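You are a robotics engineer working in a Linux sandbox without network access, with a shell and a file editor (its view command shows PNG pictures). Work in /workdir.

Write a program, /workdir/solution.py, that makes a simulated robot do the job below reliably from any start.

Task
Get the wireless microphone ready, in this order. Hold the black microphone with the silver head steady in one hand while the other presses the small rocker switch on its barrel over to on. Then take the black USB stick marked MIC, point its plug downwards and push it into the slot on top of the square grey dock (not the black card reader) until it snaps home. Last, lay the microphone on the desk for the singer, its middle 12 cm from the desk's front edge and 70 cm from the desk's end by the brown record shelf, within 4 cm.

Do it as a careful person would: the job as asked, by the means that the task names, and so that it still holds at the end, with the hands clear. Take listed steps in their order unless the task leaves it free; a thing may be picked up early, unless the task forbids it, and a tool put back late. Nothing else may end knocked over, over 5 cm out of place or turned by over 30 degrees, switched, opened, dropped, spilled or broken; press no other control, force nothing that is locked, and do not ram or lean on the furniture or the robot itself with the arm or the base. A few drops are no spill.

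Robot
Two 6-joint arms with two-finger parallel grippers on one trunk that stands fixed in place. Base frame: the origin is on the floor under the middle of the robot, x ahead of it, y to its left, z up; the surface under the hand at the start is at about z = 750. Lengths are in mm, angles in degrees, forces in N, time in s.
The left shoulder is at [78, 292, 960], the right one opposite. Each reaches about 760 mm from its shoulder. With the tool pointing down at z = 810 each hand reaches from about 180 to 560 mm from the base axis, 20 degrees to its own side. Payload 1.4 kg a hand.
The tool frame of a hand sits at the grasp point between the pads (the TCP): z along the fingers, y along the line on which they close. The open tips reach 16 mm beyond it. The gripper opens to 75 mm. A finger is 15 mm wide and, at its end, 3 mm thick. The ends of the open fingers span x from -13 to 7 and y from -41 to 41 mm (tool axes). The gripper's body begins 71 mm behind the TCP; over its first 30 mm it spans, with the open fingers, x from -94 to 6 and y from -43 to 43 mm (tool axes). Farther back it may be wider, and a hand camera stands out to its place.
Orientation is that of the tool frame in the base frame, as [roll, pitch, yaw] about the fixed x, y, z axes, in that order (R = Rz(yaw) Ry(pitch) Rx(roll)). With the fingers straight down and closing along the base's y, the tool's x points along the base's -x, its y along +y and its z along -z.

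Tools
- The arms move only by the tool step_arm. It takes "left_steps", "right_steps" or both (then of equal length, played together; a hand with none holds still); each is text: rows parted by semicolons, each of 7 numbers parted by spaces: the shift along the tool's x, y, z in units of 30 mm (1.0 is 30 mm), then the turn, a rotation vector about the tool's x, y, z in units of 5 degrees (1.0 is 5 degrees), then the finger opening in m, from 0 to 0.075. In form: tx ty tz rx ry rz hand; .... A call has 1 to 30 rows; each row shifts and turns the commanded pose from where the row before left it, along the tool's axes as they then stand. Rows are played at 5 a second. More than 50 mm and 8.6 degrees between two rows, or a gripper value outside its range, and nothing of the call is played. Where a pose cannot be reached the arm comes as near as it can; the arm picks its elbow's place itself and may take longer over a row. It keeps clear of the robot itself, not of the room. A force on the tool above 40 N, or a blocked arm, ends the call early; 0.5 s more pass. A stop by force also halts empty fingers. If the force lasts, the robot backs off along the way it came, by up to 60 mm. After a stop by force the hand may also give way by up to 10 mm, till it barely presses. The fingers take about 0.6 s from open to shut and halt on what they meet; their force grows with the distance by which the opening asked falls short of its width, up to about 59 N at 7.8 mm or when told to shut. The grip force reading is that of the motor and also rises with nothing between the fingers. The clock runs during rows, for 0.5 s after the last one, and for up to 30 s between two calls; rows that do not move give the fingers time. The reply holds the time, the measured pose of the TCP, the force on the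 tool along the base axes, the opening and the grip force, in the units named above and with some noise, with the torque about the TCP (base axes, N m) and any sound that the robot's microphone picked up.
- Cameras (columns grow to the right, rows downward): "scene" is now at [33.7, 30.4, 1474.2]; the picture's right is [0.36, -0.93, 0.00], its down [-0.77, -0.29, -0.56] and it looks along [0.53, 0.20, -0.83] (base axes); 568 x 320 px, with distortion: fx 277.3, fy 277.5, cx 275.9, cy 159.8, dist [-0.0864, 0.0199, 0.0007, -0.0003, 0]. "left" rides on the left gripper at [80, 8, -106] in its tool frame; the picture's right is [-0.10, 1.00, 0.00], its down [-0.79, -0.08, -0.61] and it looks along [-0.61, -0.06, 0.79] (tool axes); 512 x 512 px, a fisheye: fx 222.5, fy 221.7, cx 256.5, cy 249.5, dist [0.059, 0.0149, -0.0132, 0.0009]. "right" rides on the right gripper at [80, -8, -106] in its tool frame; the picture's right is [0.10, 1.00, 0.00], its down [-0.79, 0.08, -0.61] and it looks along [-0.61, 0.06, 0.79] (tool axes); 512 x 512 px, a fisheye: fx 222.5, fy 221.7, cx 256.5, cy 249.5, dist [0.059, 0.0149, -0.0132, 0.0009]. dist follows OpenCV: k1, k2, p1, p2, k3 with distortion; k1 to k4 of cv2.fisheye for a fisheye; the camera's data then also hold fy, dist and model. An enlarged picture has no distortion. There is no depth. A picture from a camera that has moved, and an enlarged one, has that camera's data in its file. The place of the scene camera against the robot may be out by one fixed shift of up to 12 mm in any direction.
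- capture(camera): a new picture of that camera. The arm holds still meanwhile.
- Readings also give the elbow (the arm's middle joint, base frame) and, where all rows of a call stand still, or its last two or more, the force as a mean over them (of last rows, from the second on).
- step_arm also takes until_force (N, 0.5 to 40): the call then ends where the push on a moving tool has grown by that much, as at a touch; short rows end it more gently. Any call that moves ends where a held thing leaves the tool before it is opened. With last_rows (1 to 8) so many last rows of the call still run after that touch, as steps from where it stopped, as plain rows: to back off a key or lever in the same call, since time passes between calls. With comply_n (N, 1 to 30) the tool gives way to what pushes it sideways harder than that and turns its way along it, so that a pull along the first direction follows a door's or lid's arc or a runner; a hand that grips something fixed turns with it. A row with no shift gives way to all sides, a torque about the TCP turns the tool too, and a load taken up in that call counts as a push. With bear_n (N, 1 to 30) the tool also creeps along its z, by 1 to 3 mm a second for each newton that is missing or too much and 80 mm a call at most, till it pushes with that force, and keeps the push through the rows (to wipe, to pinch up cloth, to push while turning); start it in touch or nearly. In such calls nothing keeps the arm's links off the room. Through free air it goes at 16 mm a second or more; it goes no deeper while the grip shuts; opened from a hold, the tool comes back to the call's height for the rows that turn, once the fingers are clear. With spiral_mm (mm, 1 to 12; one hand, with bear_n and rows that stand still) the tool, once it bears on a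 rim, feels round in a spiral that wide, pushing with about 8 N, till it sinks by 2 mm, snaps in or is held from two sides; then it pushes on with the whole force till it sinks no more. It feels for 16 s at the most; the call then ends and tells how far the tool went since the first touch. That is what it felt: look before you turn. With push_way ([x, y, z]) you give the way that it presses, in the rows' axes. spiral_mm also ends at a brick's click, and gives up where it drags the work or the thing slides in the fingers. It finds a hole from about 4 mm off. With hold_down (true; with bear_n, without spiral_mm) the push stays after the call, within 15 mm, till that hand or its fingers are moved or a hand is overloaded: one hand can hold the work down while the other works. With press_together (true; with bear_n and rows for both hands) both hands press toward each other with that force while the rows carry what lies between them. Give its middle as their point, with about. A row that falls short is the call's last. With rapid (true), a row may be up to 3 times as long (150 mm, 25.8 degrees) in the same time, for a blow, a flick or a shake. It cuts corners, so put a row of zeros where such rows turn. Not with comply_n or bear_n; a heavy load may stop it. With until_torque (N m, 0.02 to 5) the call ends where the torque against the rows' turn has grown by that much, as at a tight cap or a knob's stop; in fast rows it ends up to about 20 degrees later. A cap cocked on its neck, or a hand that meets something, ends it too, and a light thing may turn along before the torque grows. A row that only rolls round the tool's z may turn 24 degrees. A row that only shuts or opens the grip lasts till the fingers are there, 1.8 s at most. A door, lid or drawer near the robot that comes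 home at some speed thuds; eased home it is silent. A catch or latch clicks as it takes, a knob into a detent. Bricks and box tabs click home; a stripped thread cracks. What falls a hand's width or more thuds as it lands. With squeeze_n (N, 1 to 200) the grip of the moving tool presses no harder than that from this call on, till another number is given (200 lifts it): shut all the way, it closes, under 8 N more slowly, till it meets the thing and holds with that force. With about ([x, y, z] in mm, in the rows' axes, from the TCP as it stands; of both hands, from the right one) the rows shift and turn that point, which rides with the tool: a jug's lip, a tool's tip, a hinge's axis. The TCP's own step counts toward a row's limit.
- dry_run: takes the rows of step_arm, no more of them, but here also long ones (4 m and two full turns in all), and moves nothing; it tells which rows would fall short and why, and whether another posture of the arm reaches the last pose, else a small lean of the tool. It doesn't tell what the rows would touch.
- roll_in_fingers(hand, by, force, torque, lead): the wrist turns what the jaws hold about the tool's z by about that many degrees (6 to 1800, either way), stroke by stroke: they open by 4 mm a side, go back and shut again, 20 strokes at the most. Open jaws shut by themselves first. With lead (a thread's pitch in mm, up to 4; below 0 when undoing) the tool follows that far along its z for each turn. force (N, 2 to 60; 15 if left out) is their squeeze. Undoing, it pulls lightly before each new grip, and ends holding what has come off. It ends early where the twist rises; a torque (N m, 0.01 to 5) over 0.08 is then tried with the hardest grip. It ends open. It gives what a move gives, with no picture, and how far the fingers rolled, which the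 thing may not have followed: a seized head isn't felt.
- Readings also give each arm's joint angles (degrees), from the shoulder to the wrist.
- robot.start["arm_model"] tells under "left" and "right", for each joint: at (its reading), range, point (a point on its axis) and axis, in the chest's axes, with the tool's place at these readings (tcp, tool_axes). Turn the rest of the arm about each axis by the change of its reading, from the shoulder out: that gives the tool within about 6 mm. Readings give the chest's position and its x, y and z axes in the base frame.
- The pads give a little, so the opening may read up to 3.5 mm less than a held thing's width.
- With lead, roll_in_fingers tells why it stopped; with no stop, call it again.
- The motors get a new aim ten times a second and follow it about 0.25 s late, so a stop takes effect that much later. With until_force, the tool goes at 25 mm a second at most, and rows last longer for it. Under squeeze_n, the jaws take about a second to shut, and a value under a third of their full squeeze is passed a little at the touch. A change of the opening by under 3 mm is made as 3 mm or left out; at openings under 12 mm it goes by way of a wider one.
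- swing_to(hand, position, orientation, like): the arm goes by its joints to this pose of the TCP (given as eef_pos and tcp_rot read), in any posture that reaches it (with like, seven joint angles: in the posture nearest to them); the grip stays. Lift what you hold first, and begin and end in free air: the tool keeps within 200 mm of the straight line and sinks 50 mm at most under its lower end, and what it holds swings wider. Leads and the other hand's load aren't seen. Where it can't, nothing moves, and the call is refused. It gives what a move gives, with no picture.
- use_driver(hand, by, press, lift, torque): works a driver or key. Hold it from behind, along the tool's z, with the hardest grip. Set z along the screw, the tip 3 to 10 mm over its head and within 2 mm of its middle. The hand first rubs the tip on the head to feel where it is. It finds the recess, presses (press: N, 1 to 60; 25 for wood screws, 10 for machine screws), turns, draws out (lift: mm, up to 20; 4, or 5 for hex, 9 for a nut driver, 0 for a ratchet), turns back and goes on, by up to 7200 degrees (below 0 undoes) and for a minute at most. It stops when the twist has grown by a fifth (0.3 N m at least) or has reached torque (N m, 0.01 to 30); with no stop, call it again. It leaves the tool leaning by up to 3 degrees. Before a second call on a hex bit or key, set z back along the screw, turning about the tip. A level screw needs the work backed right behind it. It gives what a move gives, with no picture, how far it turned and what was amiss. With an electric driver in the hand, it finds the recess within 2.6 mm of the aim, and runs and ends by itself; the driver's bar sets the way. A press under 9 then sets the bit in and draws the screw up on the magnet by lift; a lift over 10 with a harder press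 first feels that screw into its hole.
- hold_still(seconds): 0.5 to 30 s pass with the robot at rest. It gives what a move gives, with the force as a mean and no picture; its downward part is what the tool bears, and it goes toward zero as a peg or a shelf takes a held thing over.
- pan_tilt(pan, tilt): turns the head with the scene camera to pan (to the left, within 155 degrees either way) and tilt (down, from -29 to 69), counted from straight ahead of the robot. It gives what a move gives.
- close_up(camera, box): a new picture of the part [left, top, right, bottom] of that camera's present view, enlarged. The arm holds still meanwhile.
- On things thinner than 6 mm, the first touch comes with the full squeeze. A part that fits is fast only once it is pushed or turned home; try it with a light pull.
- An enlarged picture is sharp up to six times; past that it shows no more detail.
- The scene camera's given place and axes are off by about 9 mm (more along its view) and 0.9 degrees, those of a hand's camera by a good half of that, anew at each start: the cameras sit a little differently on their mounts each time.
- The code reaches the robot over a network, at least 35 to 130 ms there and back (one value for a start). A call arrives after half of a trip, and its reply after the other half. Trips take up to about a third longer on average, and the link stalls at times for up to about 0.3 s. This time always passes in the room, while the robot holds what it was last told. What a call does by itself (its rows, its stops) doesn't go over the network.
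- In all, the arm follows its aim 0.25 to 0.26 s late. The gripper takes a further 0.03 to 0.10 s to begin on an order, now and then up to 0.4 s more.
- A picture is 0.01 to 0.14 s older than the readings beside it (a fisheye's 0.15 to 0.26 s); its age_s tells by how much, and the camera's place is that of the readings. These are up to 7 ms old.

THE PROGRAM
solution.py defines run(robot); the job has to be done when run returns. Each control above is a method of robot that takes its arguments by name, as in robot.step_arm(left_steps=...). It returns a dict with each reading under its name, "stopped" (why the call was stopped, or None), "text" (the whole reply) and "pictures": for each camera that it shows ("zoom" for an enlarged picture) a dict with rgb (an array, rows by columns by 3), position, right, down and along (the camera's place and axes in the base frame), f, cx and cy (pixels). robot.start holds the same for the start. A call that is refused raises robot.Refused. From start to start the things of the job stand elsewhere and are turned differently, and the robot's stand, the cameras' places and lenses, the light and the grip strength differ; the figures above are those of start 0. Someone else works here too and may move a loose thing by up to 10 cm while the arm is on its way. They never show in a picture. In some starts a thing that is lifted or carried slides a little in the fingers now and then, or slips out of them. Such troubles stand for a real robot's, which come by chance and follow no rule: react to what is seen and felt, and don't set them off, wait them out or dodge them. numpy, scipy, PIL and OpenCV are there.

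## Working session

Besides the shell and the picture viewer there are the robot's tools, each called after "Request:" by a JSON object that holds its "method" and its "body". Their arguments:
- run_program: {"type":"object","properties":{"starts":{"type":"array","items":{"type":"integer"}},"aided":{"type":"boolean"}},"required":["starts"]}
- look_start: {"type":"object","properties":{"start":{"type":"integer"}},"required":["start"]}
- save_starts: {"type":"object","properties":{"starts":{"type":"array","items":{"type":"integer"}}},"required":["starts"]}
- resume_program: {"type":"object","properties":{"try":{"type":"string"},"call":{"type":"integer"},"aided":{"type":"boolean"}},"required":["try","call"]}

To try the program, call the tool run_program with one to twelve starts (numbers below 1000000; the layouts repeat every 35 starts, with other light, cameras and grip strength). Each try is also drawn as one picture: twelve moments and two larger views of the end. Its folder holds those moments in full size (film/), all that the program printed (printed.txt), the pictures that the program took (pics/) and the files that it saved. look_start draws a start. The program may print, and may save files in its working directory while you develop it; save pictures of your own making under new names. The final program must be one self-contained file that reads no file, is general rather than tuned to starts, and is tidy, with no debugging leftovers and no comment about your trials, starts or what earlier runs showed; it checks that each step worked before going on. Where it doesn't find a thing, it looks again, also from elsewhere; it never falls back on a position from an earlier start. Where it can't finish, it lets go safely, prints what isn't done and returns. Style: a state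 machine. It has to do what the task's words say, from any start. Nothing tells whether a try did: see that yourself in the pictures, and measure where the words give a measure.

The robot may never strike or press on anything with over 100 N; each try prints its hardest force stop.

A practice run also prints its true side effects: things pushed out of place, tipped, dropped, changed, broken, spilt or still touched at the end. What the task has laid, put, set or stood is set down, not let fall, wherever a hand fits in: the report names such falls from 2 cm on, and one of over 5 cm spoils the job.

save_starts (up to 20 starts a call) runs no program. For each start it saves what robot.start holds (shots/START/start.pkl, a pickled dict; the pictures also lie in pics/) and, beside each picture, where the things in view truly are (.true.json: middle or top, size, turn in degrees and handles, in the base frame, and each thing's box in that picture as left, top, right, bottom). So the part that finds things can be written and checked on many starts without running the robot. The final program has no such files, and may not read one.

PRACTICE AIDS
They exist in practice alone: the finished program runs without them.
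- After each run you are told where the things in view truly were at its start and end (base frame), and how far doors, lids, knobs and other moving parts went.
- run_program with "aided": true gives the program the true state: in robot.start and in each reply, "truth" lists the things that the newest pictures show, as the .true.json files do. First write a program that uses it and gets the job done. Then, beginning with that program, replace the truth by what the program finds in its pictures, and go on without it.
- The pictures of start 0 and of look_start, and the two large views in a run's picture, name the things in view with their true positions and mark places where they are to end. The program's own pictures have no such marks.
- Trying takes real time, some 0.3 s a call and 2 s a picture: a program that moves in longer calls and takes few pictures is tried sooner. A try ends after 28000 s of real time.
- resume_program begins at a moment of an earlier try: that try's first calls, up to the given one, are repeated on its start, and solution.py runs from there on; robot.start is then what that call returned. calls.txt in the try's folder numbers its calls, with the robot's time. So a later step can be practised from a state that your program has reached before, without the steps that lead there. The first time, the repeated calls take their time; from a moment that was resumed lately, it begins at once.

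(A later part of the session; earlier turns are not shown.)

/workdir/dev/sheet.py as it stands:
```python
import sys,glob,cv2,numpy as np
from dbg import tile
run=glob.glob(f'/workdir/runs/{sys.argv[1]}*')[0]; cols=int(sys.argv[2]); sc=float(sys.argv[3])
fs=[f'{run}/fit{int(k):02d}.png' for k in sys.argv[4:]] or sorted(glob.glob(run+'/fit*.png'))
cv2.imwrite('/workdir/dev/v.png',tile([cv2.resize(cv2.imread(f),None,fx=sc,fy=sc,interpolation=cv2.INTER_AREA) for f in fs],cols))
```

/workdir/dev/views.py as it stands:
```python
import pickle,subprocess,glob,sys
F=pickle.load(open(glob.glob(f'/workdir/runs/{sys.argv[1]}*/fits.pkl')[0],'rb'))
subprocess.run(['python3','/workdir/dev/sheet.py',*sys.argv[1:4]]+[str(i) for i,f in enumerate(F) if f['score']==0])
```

```bash
cd /workdir; grep -E "^#|\['|^==|^!!" runs/024_start0/log.txt | cut -c1-170; python3 dev/views.py 024 5 0.45
```

```text
== snap 0 push call 44 t 66.5
# trial 0 [-2.6  0.3  6.1] [-3.2  1.   0.9] [-2.9  0.6  0.5] [-0.7  1.6  0.9] [0.8 1.7 0.7] [1.3 2.2 0.7]
# [([640.0, -63.0, 766.0], 92.0), ([642.0, -71.0, 808.0], 90.0)]
# trial 1 [ 1.3 -1.4  8.7] [-0.6 -2.1  2.3] [-1.  -1.6  1.8] [ 0.2 -1.1  1.4] [1.3 1.3 1.6] [ 2.4  1.  -2.6]
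# [([640.0, -64.0, 766.0], 90.0), ([645.0, -71.0, 803.0], 89.0)]
# trial 2 [-0.3 -3.   6.6] [-0.6 -4.7  0.9] [-1.2 -3.7  0.6] [ 1.2 -2.9  0.5] [ 1.4 -0.5  0.4] [1.2 0.8 0.2]
# [([642.0, -63.0, 766.0], 91.0), ([646.0, -70.0, 807.0], 89.0)]
# trial 3 [-0.1 -2.5  8.9] [-0.4 -2.9  0.8] [-0.9 -1.5  0.5] [ 0.5 -0.8  0.3] [2.3 0.  0.3] [ 3.8  1.9 -3.8]
# [([643.0, -64.0, 766.0], 91.0), ([649.0, -71.0, 803.0], 90.0)]
# trial 4 [-0.9 -2.8  9. ] [-0.6 -1.6 -1.7] [-0.2 -1.7 -2.3] [ 1.5 -0.4 -2.3] [ 2.3  0.9 -2.1] [ 3.6  2.2 -3.2]
# [([644.0, -65.0, 766.0], 90.0), ([649.0, -72.0, 803.0], 89.0)]
# trial 5 [ 0.1 -1.9  8.4] [-0.2 -4.1  0.8] [-1.2 -2.6  0.4] [ 0.9 -1.6  0.4] [1.6 0.6 0.4] [ 4.4  2.5 -3.9]
# [([646.0, -66.0, 766.0], 89.0), ([650.0, -74.0, 803.0], 88.0)]
# ('tilt', 0.66) plug [-2.3 -3.8 -5.2] turn [  6.6 -10.7   0.3] F [0.5, -0.2, 3.9] [0.07, 0.09, 0.01] aim-q [0.12, 1.15, 0.53, 2.04, -0.85, -0.45] [-11.7  -6.  -20. ]
# ('tilt', 0.33) plug [ -3.9  -5.9 -10.4] turn [ 3.2 -5.3  0.2] F [-0.9, -0.9, 3.2] [0.11, -0.05, 0.01] aim-q [0.14, 0.43, 1.06, 2.25, -0.27, -0.07] [-13.6  -4.9 -16.4]
# ('tilt', 0) plug [ -2.1  -6.9 -12.8] turn [-0.5 -0.7  0.2] F [4.6, 1.4, 2.3] [0.04, 0.1, 0.01] aim-q [0.09, 0.65, 0.98, 2.6, -0.23, -0.23] [-14.5  -6.5 -19.2]
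# [([650.0, -67.0, 766.0], 88.0), ([650.0, -68.0, 797.0], 90.0)]
# 3 plug [ -1.8  -7.1 -14. ] turn [-0.1 -0.4  0.2] F [-2.2, 0.2, 4.3] [0.02, 0.03, 0.02] aim-q [0.15, 2.16, 0.47, 3.72, 0.05, -0.11] [-20.3  -7.5 -33.9]
# 5 plug [ -2.3  -7.2 -15.3] turn [-0.  -0.1  0.4] F [-2.3, -0.3, 6.7] [0.0, 0.06, 0.0] aim-q [0.2, 3.03, 1.17, 5.45, 0.34, 0.15] [-32.7 -11.6 -50.5]
# 7 plug [ -2.5  -7.4 -16.6] turn [-0.1  0.1  0.2] F [-2.2, -0.4, 9.7] [0.01, 0.03, 0.0] aim-q [0.09, 3.85, 1.86, 7.37, 0.99, 0.09] [-45.8 -17.  -66.1]
# [([652.0, -66.0, 766.0], 89.0), ([652.0, -67.0, 796.0], 90.0)]
== snap 9 call 154
```

View /workdir/dev/v.png

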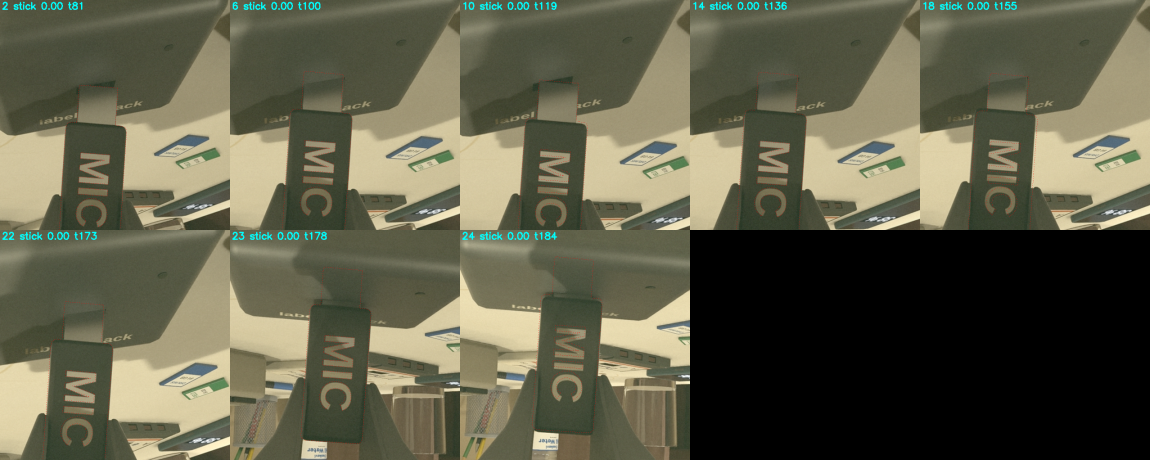

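```bash
cd /workdir && ls -la src dev && wc -l src/*.py
```

```text
dev:
total 43780
drwxr-xr-x 2 agent agent     4096 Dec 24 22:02 .
drwxr-xr-x 9 agent agent     4096 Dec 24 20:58 ..
-rwxr-xr-x 1 agent agent      509 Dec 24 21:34 build.sh
-rw-r--r-- 1 agent agent     2381 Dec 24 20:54 calib.py
-rw-r--r-- 1 agent agent      321 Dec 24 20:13 common.py
-rw-r--r-- 1 agent agent     1082 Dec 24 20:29 dbg.py
-rw-r--r-- 1 agent agent     4307 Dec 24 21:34 debug.py
-rw-r--r-- 1 agent agent 32577816 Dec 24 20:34 dockfit.pkl
-rw-r--r-- 1 agent agent      788 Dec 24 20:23 e1.py
-rw-r--r-- 1 agent agent     1504 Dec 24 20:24 e2.py
-rw-r--r-- 1 agent agent     1871 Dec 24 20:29 e3.py
-rw-r--r-- 1 agent agent     1111 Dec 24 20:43 e4.py
-rw-r--r-- 1 agent agent     3101 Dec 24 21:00 e5.py
-rw-r--r-- 1 agent agent     1320 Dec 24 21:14 e6.py
-rw-r--r-- 1 agent agent      708 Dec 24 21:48 e7.py
-rw-r--r-- 1 agent agent     2354 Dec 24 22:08 e8.py
-rw-r--r-- 1 agent agent     1047 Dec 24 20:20 ik.py
-rw-r--r-- 1 agent agent      889 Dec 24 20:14 kin.py
-rw-r--r-- 1 agent agent      169 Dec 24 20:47 lib.py
-rw-r--r-- 1 agent agent  2580106 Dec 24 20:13 m0.png
-rw-r--r-- 1 agent agent  2591240 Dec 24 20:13 m18.png
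-rw-r--r-- 1 agent agent  2347989 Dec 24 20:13 m27.png
-rw-r--r-- 1 agent agent  2623579 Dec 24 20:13 m9.png
-rw-r--r-- 1 agent agent      690 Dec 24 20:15 mont.py
-rw-r--r-- 1 agent agent      976 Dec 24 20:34 shapes.py
-rw-r--r-- 1 agent agent      374 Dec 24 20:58 sheet.py
-rw-r--r-- 1 agent agent      933 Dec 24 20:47 t1.py
-rw-r--r-- 1 agent agent     1402 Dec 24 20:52 t2.py
-rw-r--r-- 1 agent agent     1210 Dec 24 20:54 t3.py
-rw-r--r-- 1 agent agent      874 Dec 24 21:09 t4.py
-rw-r--r-- 1 agent agent      601 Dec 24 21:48 t5.py
-rw-r--r-- 1 agent agent      478 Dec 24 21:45 t6.py
-rw-r--r-- 1 agent agent      636 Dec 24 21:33 t7.py
-rw-r--r-- 1 agent agent   618696 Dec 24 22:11 v.png
-rw-r--r-- 1 agent agent  1332023 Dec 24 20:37 v2.png
-rw-r--r-- 1 agent agent      232 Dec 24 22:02 views.py
-rw-r--r-- 1 agent agent    11113 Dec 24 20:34 vis.py
-rw-r--r-- 1 agent agent     3290 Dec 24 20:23 xlib.py
-rw-r--r-- 1 agent agent      693 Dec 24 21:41 xp.py

src:
total 68
drwxr-xr-x 2 agent agent  4096 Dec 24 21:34 .
drwxr-xr-x 9 agent agent  4096 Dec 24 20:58 ..
-rw-r--r-- 1 agent agent  6527 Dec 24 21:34 p1_geometry.py
-rw-r--r-- 1 agent agent 10498 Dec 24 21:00 p2_vision.py
-rw-r--r-- 1 agent agent 10375 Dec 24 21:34 p3_things.py
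-rw-r--r-- 1 agent agent 10616 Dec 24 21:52 p4_arm.py
-rw-r--r-- 1 agent agent  5815 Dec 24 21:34 p5_plans.py
-rw-r--r-- 1 agent agent  7394 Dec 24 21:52 p6_job.py
  158 src/p1_geometry.py
  200 src/p2_vision.py
  191 src/p3_things.py
  227 src/p4_arm.py
  122 src/p5_plans.py
  164 src/p6_job.py
 1062 total
```

```bash
cd /workdir && cat src/p1_geometry.py && cat src/p2_vision.py
```

```text
import cv2
import numpy as np
from scipy.spatial.distance import cdist
from scipy.spatial.transform import Rotation

DESK = 750.0
AHEAD, LEFT, UP = np.eye(3)


# ---------------------------------------------------------------- geometry

def unit(v):
    return v / np.linalg.norm(v, axis=-1, keepdims=True)


def heading(degrees):
    return np.array([np.cos(np.radians(degrees)), np.sin(np.radians(degrees)), 0.0])


def bearing(v):
    return np.degrees(np.arctan2(v[1], v[0]))


def turn(vector):
    return Rotation.from_rotvec(vector, degrees=True).as_matrix()


class Pose:
    """A rigid transform: place p (mm) and axes R (columns)."""

    def __init__(self, p=(0, 0, 0), R=np.eye(3)):
        self.p, self.R = np.array(p, float), np.array(R, float)

    def __matmul__(self, other):
        if isinstance(other, Pose):
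            return Pose(self.p + self.R @ other.p, self.R @ other.R)
        return np.asarray(other, float) @ self.R.T + self.p

    def inv(self):
        return Pose(-self.R.T @ self.p, self.R.T)

    def moved(self, shift, by=None):
        """Shifted, and turned about its own origin (base axes; mm, degrees)."""
        return Pose(self.p + shift, self.R if by is None else turn(by) @ self.R)

    def way_to(self, other):
        """The shift and turn that lead to the other pose."""
        return other.p - self.p, Rotation.from_matrix(other.R @ self.R.T).as_rotvec(degrees=True)

    def gap_to(self, other):
        return tuple(np.linalg.norm(part) for part in self.way_to(other))

    def line_to(self, other, mm=30.0, degrees=6.0):
        """Even steps that end at the other pose."""
        shift, by = self.way_to(other)
        count = int(max(np.linalg.norm(shift) / mm, np.linalg.norm(by) / degrees)) + 1
        return [self.moved(shift * k / count, by * k / count) for k in range(1, count + 1)]


def flat(place, yaw):
    return Pose(place, turn(yaw * UP))


def leaning(way, side, lean, point, place):
    """A tool that points along way, leant toward side (its camera's side), with one of its points at a place."""
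    c, s = np.cos(np.radians(lean)), np.sin(np.radians(lean))
    x, z = side * c + way * s, way * c - side * s
    R = np.column_stack([x, np.cross(z, x), z])
    return Pose(place - R @ point, R)


# ---------------------------------------------------------------- the arms' build

SHOULDERS = {"left": np.array([60.0, 300.0, 960.0]), "right": np.array([60.0, -300.0, 960.0])}
JOINT_LOW, JOINT_HIGH = np.array([-148, -88, 12, -88, -88, -118]), np.array([173, 118, 175, 88, 88, 118])
UPPER_ARM, FOREARM, FOREARM_BEND, WRIST_LINK = 264.0, np.hypot(245, 60), np.arctan2(60, 245), 74.1
STIFFNESS = np.array([80, 80, 80, 10, 10, 10]) * 1000 * np.radians(1) ** 2  # N mm for each square degree
FRICTION = np.array([0.12, 0.75, 0.25, 0.2, 0.2, 0.3])  # degrees that a joint trails before it moves
WRIST = np.array([-44.0, 0.0, -166.3])
TIP, HEEL, LENS = np.array([1.0, 0.0, 16.0]), np.array([-10.8, 0.0, 16.8]), np.array([80.0, 0.0, -106.0])


def joints_for(side, tool):
    """Joint angles for a tool pose, or None out of reach."""
    x, z, wrist = tool.R[:, 0], tool.R[:, 2], tool @ WRIST - SHOULDERS[side]
    out = heading(bearing(wrist))
    across = np.array([-out[1], out[0], 0.0])
    pitch = np.arctan2(z[2], z @ out)
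    far, high = wrist @ out - 20 - WRIST_LINK * np.cos(pitch), wrist[2] - WRIST_LINK * np.sin(pitch)
    span = np.hypot(far, high)
    if not 60 < span < UPPER_ARM + FOREARM:
        return None
    upper = np.arctan2(high, far) + np.arccos((UPPER_ARM ** 2 + span ** 2 - FOREARM ** 2) / (2 * UPPER_ARM * span))
    elbow = np.arccos((span ** 2 - UPPER_ARM ** 2 - FOREARM ** 2) / (2 * UPPER_ARM * FOREARM)) + FOREARM_BEND
    bend = (upper - elbow - pitch + np.pi) % (2 * np.pi) - np.pi
    roll = np.arctan2(x @ across, tool.R[:, 1] @ across)
    return np.degrees([np.arctan2(out[1], out[0]), np.pi / 2 - upper, elbow, bend, np.arcsin(z @ across), roll])


def tool_at(side, joints):
    """The tool pose for joint angles."""
    swing, lift, elbow, bend, yaw, roll = joints
    pose = flat(SHOULDERS[side], swing) @ Pose(20 * AHEAD, turn(lift * LEFT))
    pose = pose @ Pose(UPPER_ARM * UP, turn(elbow * LEFT)) @ Pose((-60, 0, 245), turn(bend * LEFT))
    return pose @ Pose(WRIST_LINK * UP, turn(-yaw * AHEAD) @ turn(roll * UP)) @ Pose(-WRIST)


def levers(side, joints, point):
    """How far a point of the tool goes for a degree of each joint."""
    place = tool_at(side, joints) @ point
    return np.array([(tool_at(side, joints + nudge) @ point - place) / 0.01 for nudge in 0.01 * np.eye(6)])


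def slack(side, *tools):
    """How many degrees the nearest joint stays from its end in these poses; below 0 out of reach."""
    least = 90.0
    for tool in tools:
        joints = joints_for(side, tool)
        if joints is None:
            return -90.0
        least = min(least, (joints - JOINT_LOW).min(), (JOINT_HIGH - joints).min())
    return least


class Balls:
    """A body as a set of spheres, for clearances."""

    def __init__(self, centres=np.zeros((0, 3)), radii=np.zeros(0)):
        self.centres, self.radii = centres, radii

    @staticmethod
    def along(*chains):
        """From chains (first ball, last ball, count), each ball as x, y, z, radius."""
        rows = np.vstack([np.linspace(first, last, count) for first, last, count in chains])
        return Balls(rows[:, :3], rows[:, 3])

    def at(self, pose):
        return Balls(pose @ self.centres, self.radii)

    def __add__(self, other):
        return Balls(np.vstack([self.centres, other.centres]), np.append(self.radii, other.radii))

    def gap(self, other):
        return (cdist(self.centres, other.centres) - self.radii[:, None] - other.radii).min(initial=999.0)

    def height(self):
        return (self.centres[:, 2] - self.radii).min() - DESK


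def hand_body(opening):
    """The gripper with its camera and wrist, without the last 25 mm of the fingers."""
    chains = [((-44, 0, -105, 42), (-44, 0, -150, 34), 3), ((-44, 0, -180, 52), (-44, 0, -200, 52), 2),
              ((-10, 0, -115, 7), (70, 0, -115, 7), 8), ((88, -8, -116, 18), (88, 8, -116, 18), 2)]
    for sign in (-1, 1):
        near, far = sign * (opening / 2 + 4), sign * (opening / 2 + 13)
        chains += [((-4, near, -10, 5), (-7, far, -66, 14), 6), ((-26, near, -10, 5), (-68, far, -64, 13), 7),
                   ((-7, far, -70, 14), (-82, far, -70, 14), 6), ((-7, sign * 31, -80, 14), (-82, sign * 31, -80, 14), 6)]
    return Balls.along(*chains)


# ---------------------------------------------------------------- fitting shapes to pictures

class View:
    """A picture with its camera, whose given place is corrected by a pose."""

    def __init__(self, picture, correction=Pose()):
        self.rgb = picture["rgb"]
        self.eye = correction @ picture["position"]
        self.axes = np.array([picture["right"], picture["down"], picture["along"]], float) @ correction.R.T
        self.focal = np.array([picture["f"], picture.get("fy", picture["f"])])
        self.centre = np.array([picture["cx"], picture["cy"]])
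        self.model, self.dist = picture.get("model"), picture.get("dist")
        self.grey = self.rgb.astype(np.float32).mean(axis=2)
        self.level = cv2.GaussianBlur(np.sqrt(self.grey + 4), (0, 0), 0.8)

    def project(self, points):
        q = (np.asarray(points, float) - self.eye) @ self.axes.T
        r = np.maximum(np.hypot(q[..., 0], q[..., 1]), 1e-9)
        if self.model == "fisheye":
            t = np.arctan2(r, q[..., 2])
            bent = t * np.polyval([*self.dist[::-1], 1], t * t)
        else:
            bent = r / np.maximum(q[..., 2], 1e-3)
            if self.model:
                bent = bent * np.polyval([self.dist[1], self.dist[0], 1], bent * bent)
        return q[..., :2] * (bent / r)[..., None] * self.focal + self.centre

    def ray(self, uv):
        """The line of sight through a pixel of an enlarged picture."""
        return unit(np.append((uv - self.centre) / self.focal, 1.0) @ self.axes)

    def at_height(self, point, height):
        """Where the line of sight through a point meets that height."""
        return self.eye + (point - self.eye) * (height - self.eye[2]) / (point[2] - self.eye[2])

    def sample(self, image, uv):
        uv = np.asarray(uv, np.float32)
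        flat = uv.reshape(-1, uv.shape[-2], 2)
        out = cv2.remap(image, flat[..., 0], flat[..., 1], cv2.INTER_LINEAR, borderMode=cv2.BORDER_REPLICATE)
        return out.reshape(uv.shape[:-1] + image.shape[2:])

    def shows(self, uv, margin=2):
        size = np.array(self.grey.shape[::-1])
        return np.all((uv >= margin) & (uv <= size - 1 - margin), axis=-1)

    def pixels_per_mm(self, point):
        return self.focal[0] / max((point - self.eye) @ self.axes[2], 30.0)


def rounded_box(low, high, radius=0.0):
    """Points whose hull is a box with rounded edges."""
    low, high = np.array(low, float), np.array(high, float)
    a, b = np.meshgrid(np.radians(np.linspace(0, 90, 5)), np.radians(np.linspace(0, 90, 5)))
    octant = np.stack([np.cos(a) * np.cos(b), np.sin(a) * np.cos(b), np.sin(b)], -1).reshape(-1, 3)
    signs = np.array([[x, y, z] for x in (-1, 1) for y in (-1, 1) for z in (-1, 1)])
    reach = (high - low) / 2 - radius + radius * octant
    return np.unique(((low + high) / 2 + signs[:, None] * reach).reshape(-1, 3), axis=0)


def inside(uv, polygon, margin=0.0):
    """Which pixels lie in a convex polygon that has been widened by the margin."""
    side = unit(np.roll(polygon, -1, 0) - polygon)
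    gap = uv[:, None] - polygon
    return np.all(gap[..., 0] * side[:, 1] - gap[..., 1] * side[:, 0] < margin, axis=1)


def hull(view, points):
    uv = view.project(points)
    order = cv2.convexHull(uv.astype(np.float32), returnPoints=False)[:, 0]
    return order, uv[order]


def trace(points, uv, spacing):
    """Even samples along a closed line, with their outward normals in the picture."""
    points, uv = np.vstack([points, points[:1]]), np.vstack([uv, uv[:1]])
    step = np.diff(uv, axis=0)
    length = np.hypot(*step.T) + 1e-9
    run = np.concatenate([[0], np.cumsum(length)])
    at = np.arange(spacing / 2, run[-1], spacing)
    k = np.searchsorted(run, at) - 1
    part = ((at - run[k]) / length[k])[:, None]
    sense = np.sign(np.sum(uv[:-1, 0] * uv[1:, 1] - uv[1:, 0] * uv[:-1, 1]))
    normal = sense * step[k, ::-1] * [1, -1] / length[k, None]
    return points[k] * (1 - part) + points[k + 1] * part, normal


class Shape:
    """Convex solids and printed marks. Each has a tone: +1 darker than its surround, -1 lighter, 0 either."""

    def __init__(self, solids, marks=()):
        self.solids, self.marks = solids, marks

    def edges(self, view, pose, spacing, covers=()):
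        hulls = [hull(view, pose @ points) for points, _ in self.solids]
        found = []
        for i, ((points, tone), (order, uv)) in enumerate(zip(self.solids, hulls)):
            X, normal = trace(points[order], uv, spacing)
            at = view.project(pose @ X)
            free = np.ones(len(X), bool)
            for j, (_, other) in enumerate(hulls):
                if j != i:
                    free &= ~inside(at, other, 1.0)
            found.append((X[free], normal[free], np.full(free.sum(), tone), np.full(free.sum(), i)))
        for i, (line, outward, tone) in enumerate(self.marks, len(self.solids)):
            X, normal = trace(line, view.project(pose @ line), spacing)
            free = np.sum(unit(pose.inv() @ view.eye - X) * outward(X), axis=1) > 0.15
            found.append((X[free], normal[free], np.full(free.sum(), tone), np.full(free.sum(), i)))
        X, normal, tone, part = (np.concatenate(column) for column in zip(*found))
        at = view.project(pose @ X)
        free = np.ones(len(X), bool)
        for cover in covers:
            free &= ~inside(at, hull(view, cover)[1], 4.0)
        return X[free], normal[free], tone[free], part[free]


def nearest_edges(view, uv, normal, tone, reach):
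    """For each sample: how far along its normal the best edge lies, and how strong that is."""
    s = np.arange(-reach - 1.5, reach + 1.6, 0.5)
    profile = view.sample(view.level, uv[:, None] + s[:, None] * normal[:, None])
    slope = (profile[:, 4:] - profile[:, :-4]) / 2
    slope = np.where(tone[:, None] == 0, np.abs(slope), slope * tone[:, None])
    s, left, mid, right = s[3:-3], slope[:, :-2], slope[:, 1:-1], slope[:, 2:]
    merit = np.sqrt(np.maximum(mid, 0)) * np.exp(-0.5 * (s / reach) ** 2) * ((mid >= left) & (mid > right))
    rows, k = np.arange(len(uv)), merit.argmax(axis=1)
    left, mid, right = left[rows, k], mid[rows, k], right[rows, k]
    fine = 0.25 * (left - right) / np.minimum(left - 2 * mid + right, -1e-6)
    return s[k] + np.clip(fine, -0.5, 0.5), np.where(merit[rows, k] > 0, mid, 0)


def refine(view, shape, pose, guess, spread, covers=(), reaches=(2, 1.4, 1, 0.7, 0.5)):
    """Fits the shape's edges to the picture. spread: how far the guess may be off along and about its axes."""
    prior = np.kron(np.eye(2), guess.R.T) / np.array(spread, float)[:, None]
    for reach in np.maximum(2, np.array(reaches) * view.pixels_per_mm(pose.p)):
        X, normal, tone, _ = shape.edges(view, pose, 4.0, covers)
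        uv = view.project(pose @ X)
        X, uv, normal, tone = (column[view.shows(uv)] for column in (X, uv, normal, tone))
        if len(X) < 12:
            return pose, 0.0
        gap, strength = nearest_edges(view, uv, normal, tone, reach)
        slope = np.column_stack([
            np.sum((view.project(pose.moved(d[:3], d[3:]) @ X) - uv) * normal, axis=1) / 0.01
            for d in 0.01 * np.eye(6)])
        trust = np.clip(strength / 0.4, 0, 1)
        off, step = np.concatenate(guess.way_to(pose)), np.zeros(6)
        for width in (reach, reach / 2, reach / 3, reach / 4):
            weight = trust / (1 + ((gap - slope @ step) / width) ** 2) ** 2 / max(4.0, reach ** 2)
            system = slope.T @ (slope * weight[:, None]) + prior.T @ prior
            step = np.linalg.solve(system, slope.T @ (gap * weight) - prior.T @ prior @ off)
        pose = pose.moved(step[:3], step[3:])
    return pose, float(np.mean(np.clip(strength / 0.2, 0, 1) * (np.abs(gap - slope @ step) < 0.7 * reach)))


def search(view, shape, guesses, radius, keep=4, grain=1.2):
    """Slides each guess over the picture by up to radius (mm); gives the poses whose edges agree best."""
    density = view.pixels_per_mm(np.mean([guess.p for guess in guesses], axis=0))
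    scale = min(1.0, 1 / (grain * density))
    small = cv2.GaussianBlur(cv2.resize(view.level, None, fx=scale, fy=scale, interpolation=cv2.INTER_AREA), (0, 0), 1)
    down, right = np.gradient(small)
    r = int(radius * density * scale) + 1
    right, down = (np.pad(g / (np.hypot(right, down) + 0.25), 2 * r) for g in (right, down))
    found = []
    for guess in guesses:
        X, normal, tone, _ = shape.edges(view, guess, 2.5 / scale)
        corners = np.rint((view.project(guess @ X) + 0.5) * scale - 0.5).astype(int) + r
        total = np.zeros((2 * r + 1, 2 * r + 1), np.float32)
        for (u, v), (nu, nv), sign in zip(corners, normal.astype(np.float32), tone):
            if 0 <= u < right.shape[1] - 2 * r and 0 <= v < right.shape[0] - 2 * r:
                window = np.s_[v:v + 2 * r + 1, u:u + 2 * r + 1]
                agree = nu * right[window] + nv * down[window]
                total += np.abs(agree) if sign == 0 else agree if sign > 0 else -agree
        v, u = np.unravel_index(total.argmax(), total.shape)
        sight = view.ray(view.project(guess.p) + (np.array([u, v]) - r) / scale)
        place = view.eye + sight * np.linalg.norm(guess.p - view.eye)
        found.append((total.max() / max(len(X), 1), Pose(place, guess.R)))
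    return [pose for _, pose in sorted(found, key=lambda item: -item[0])[:keep]]


def locate(view, shape, guess, spread, radius, covers=(), tries=50):
    """The pose near the guess that fits the picture best, and the share of its edges that were found."""
    dice = np.random.default_rng(0)
    best, score = guess, -1.0
    for share, count in ((1.0, tries), (0.4, tries // 2)):
        draws = np.vstack([np.zeros(6), dice.uniform(-1.5, 1.5, (count, 6))]) * spread * share
        guesses = [best.moved(guess.R @ d[:3], guess.R @ d[3:]) for d in draws]
        for start in search(view, shape, guesses, radius, keep=3, grain=0.8):
            pose, fit = refine(view, shape, start, guess, spread, covers)
            if fit > score:
                best, score = pose, fit
        radius = min(radius, 5)
    return best, score


def recognise(view, shape, guesses, spread, radius):
    """The same from many guesses at a thing on the desk, whose height is known."""
    starts = search(view, shape, guesses, radius, keep=3)
    fits = [locate(view, shape, Pose(view.at_height(start.p, guesses[0].p[2]), start.R), spread, 4, tries=16)
            for start in starts]
    return max(fits, key=lambda fit: fit[1])
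```

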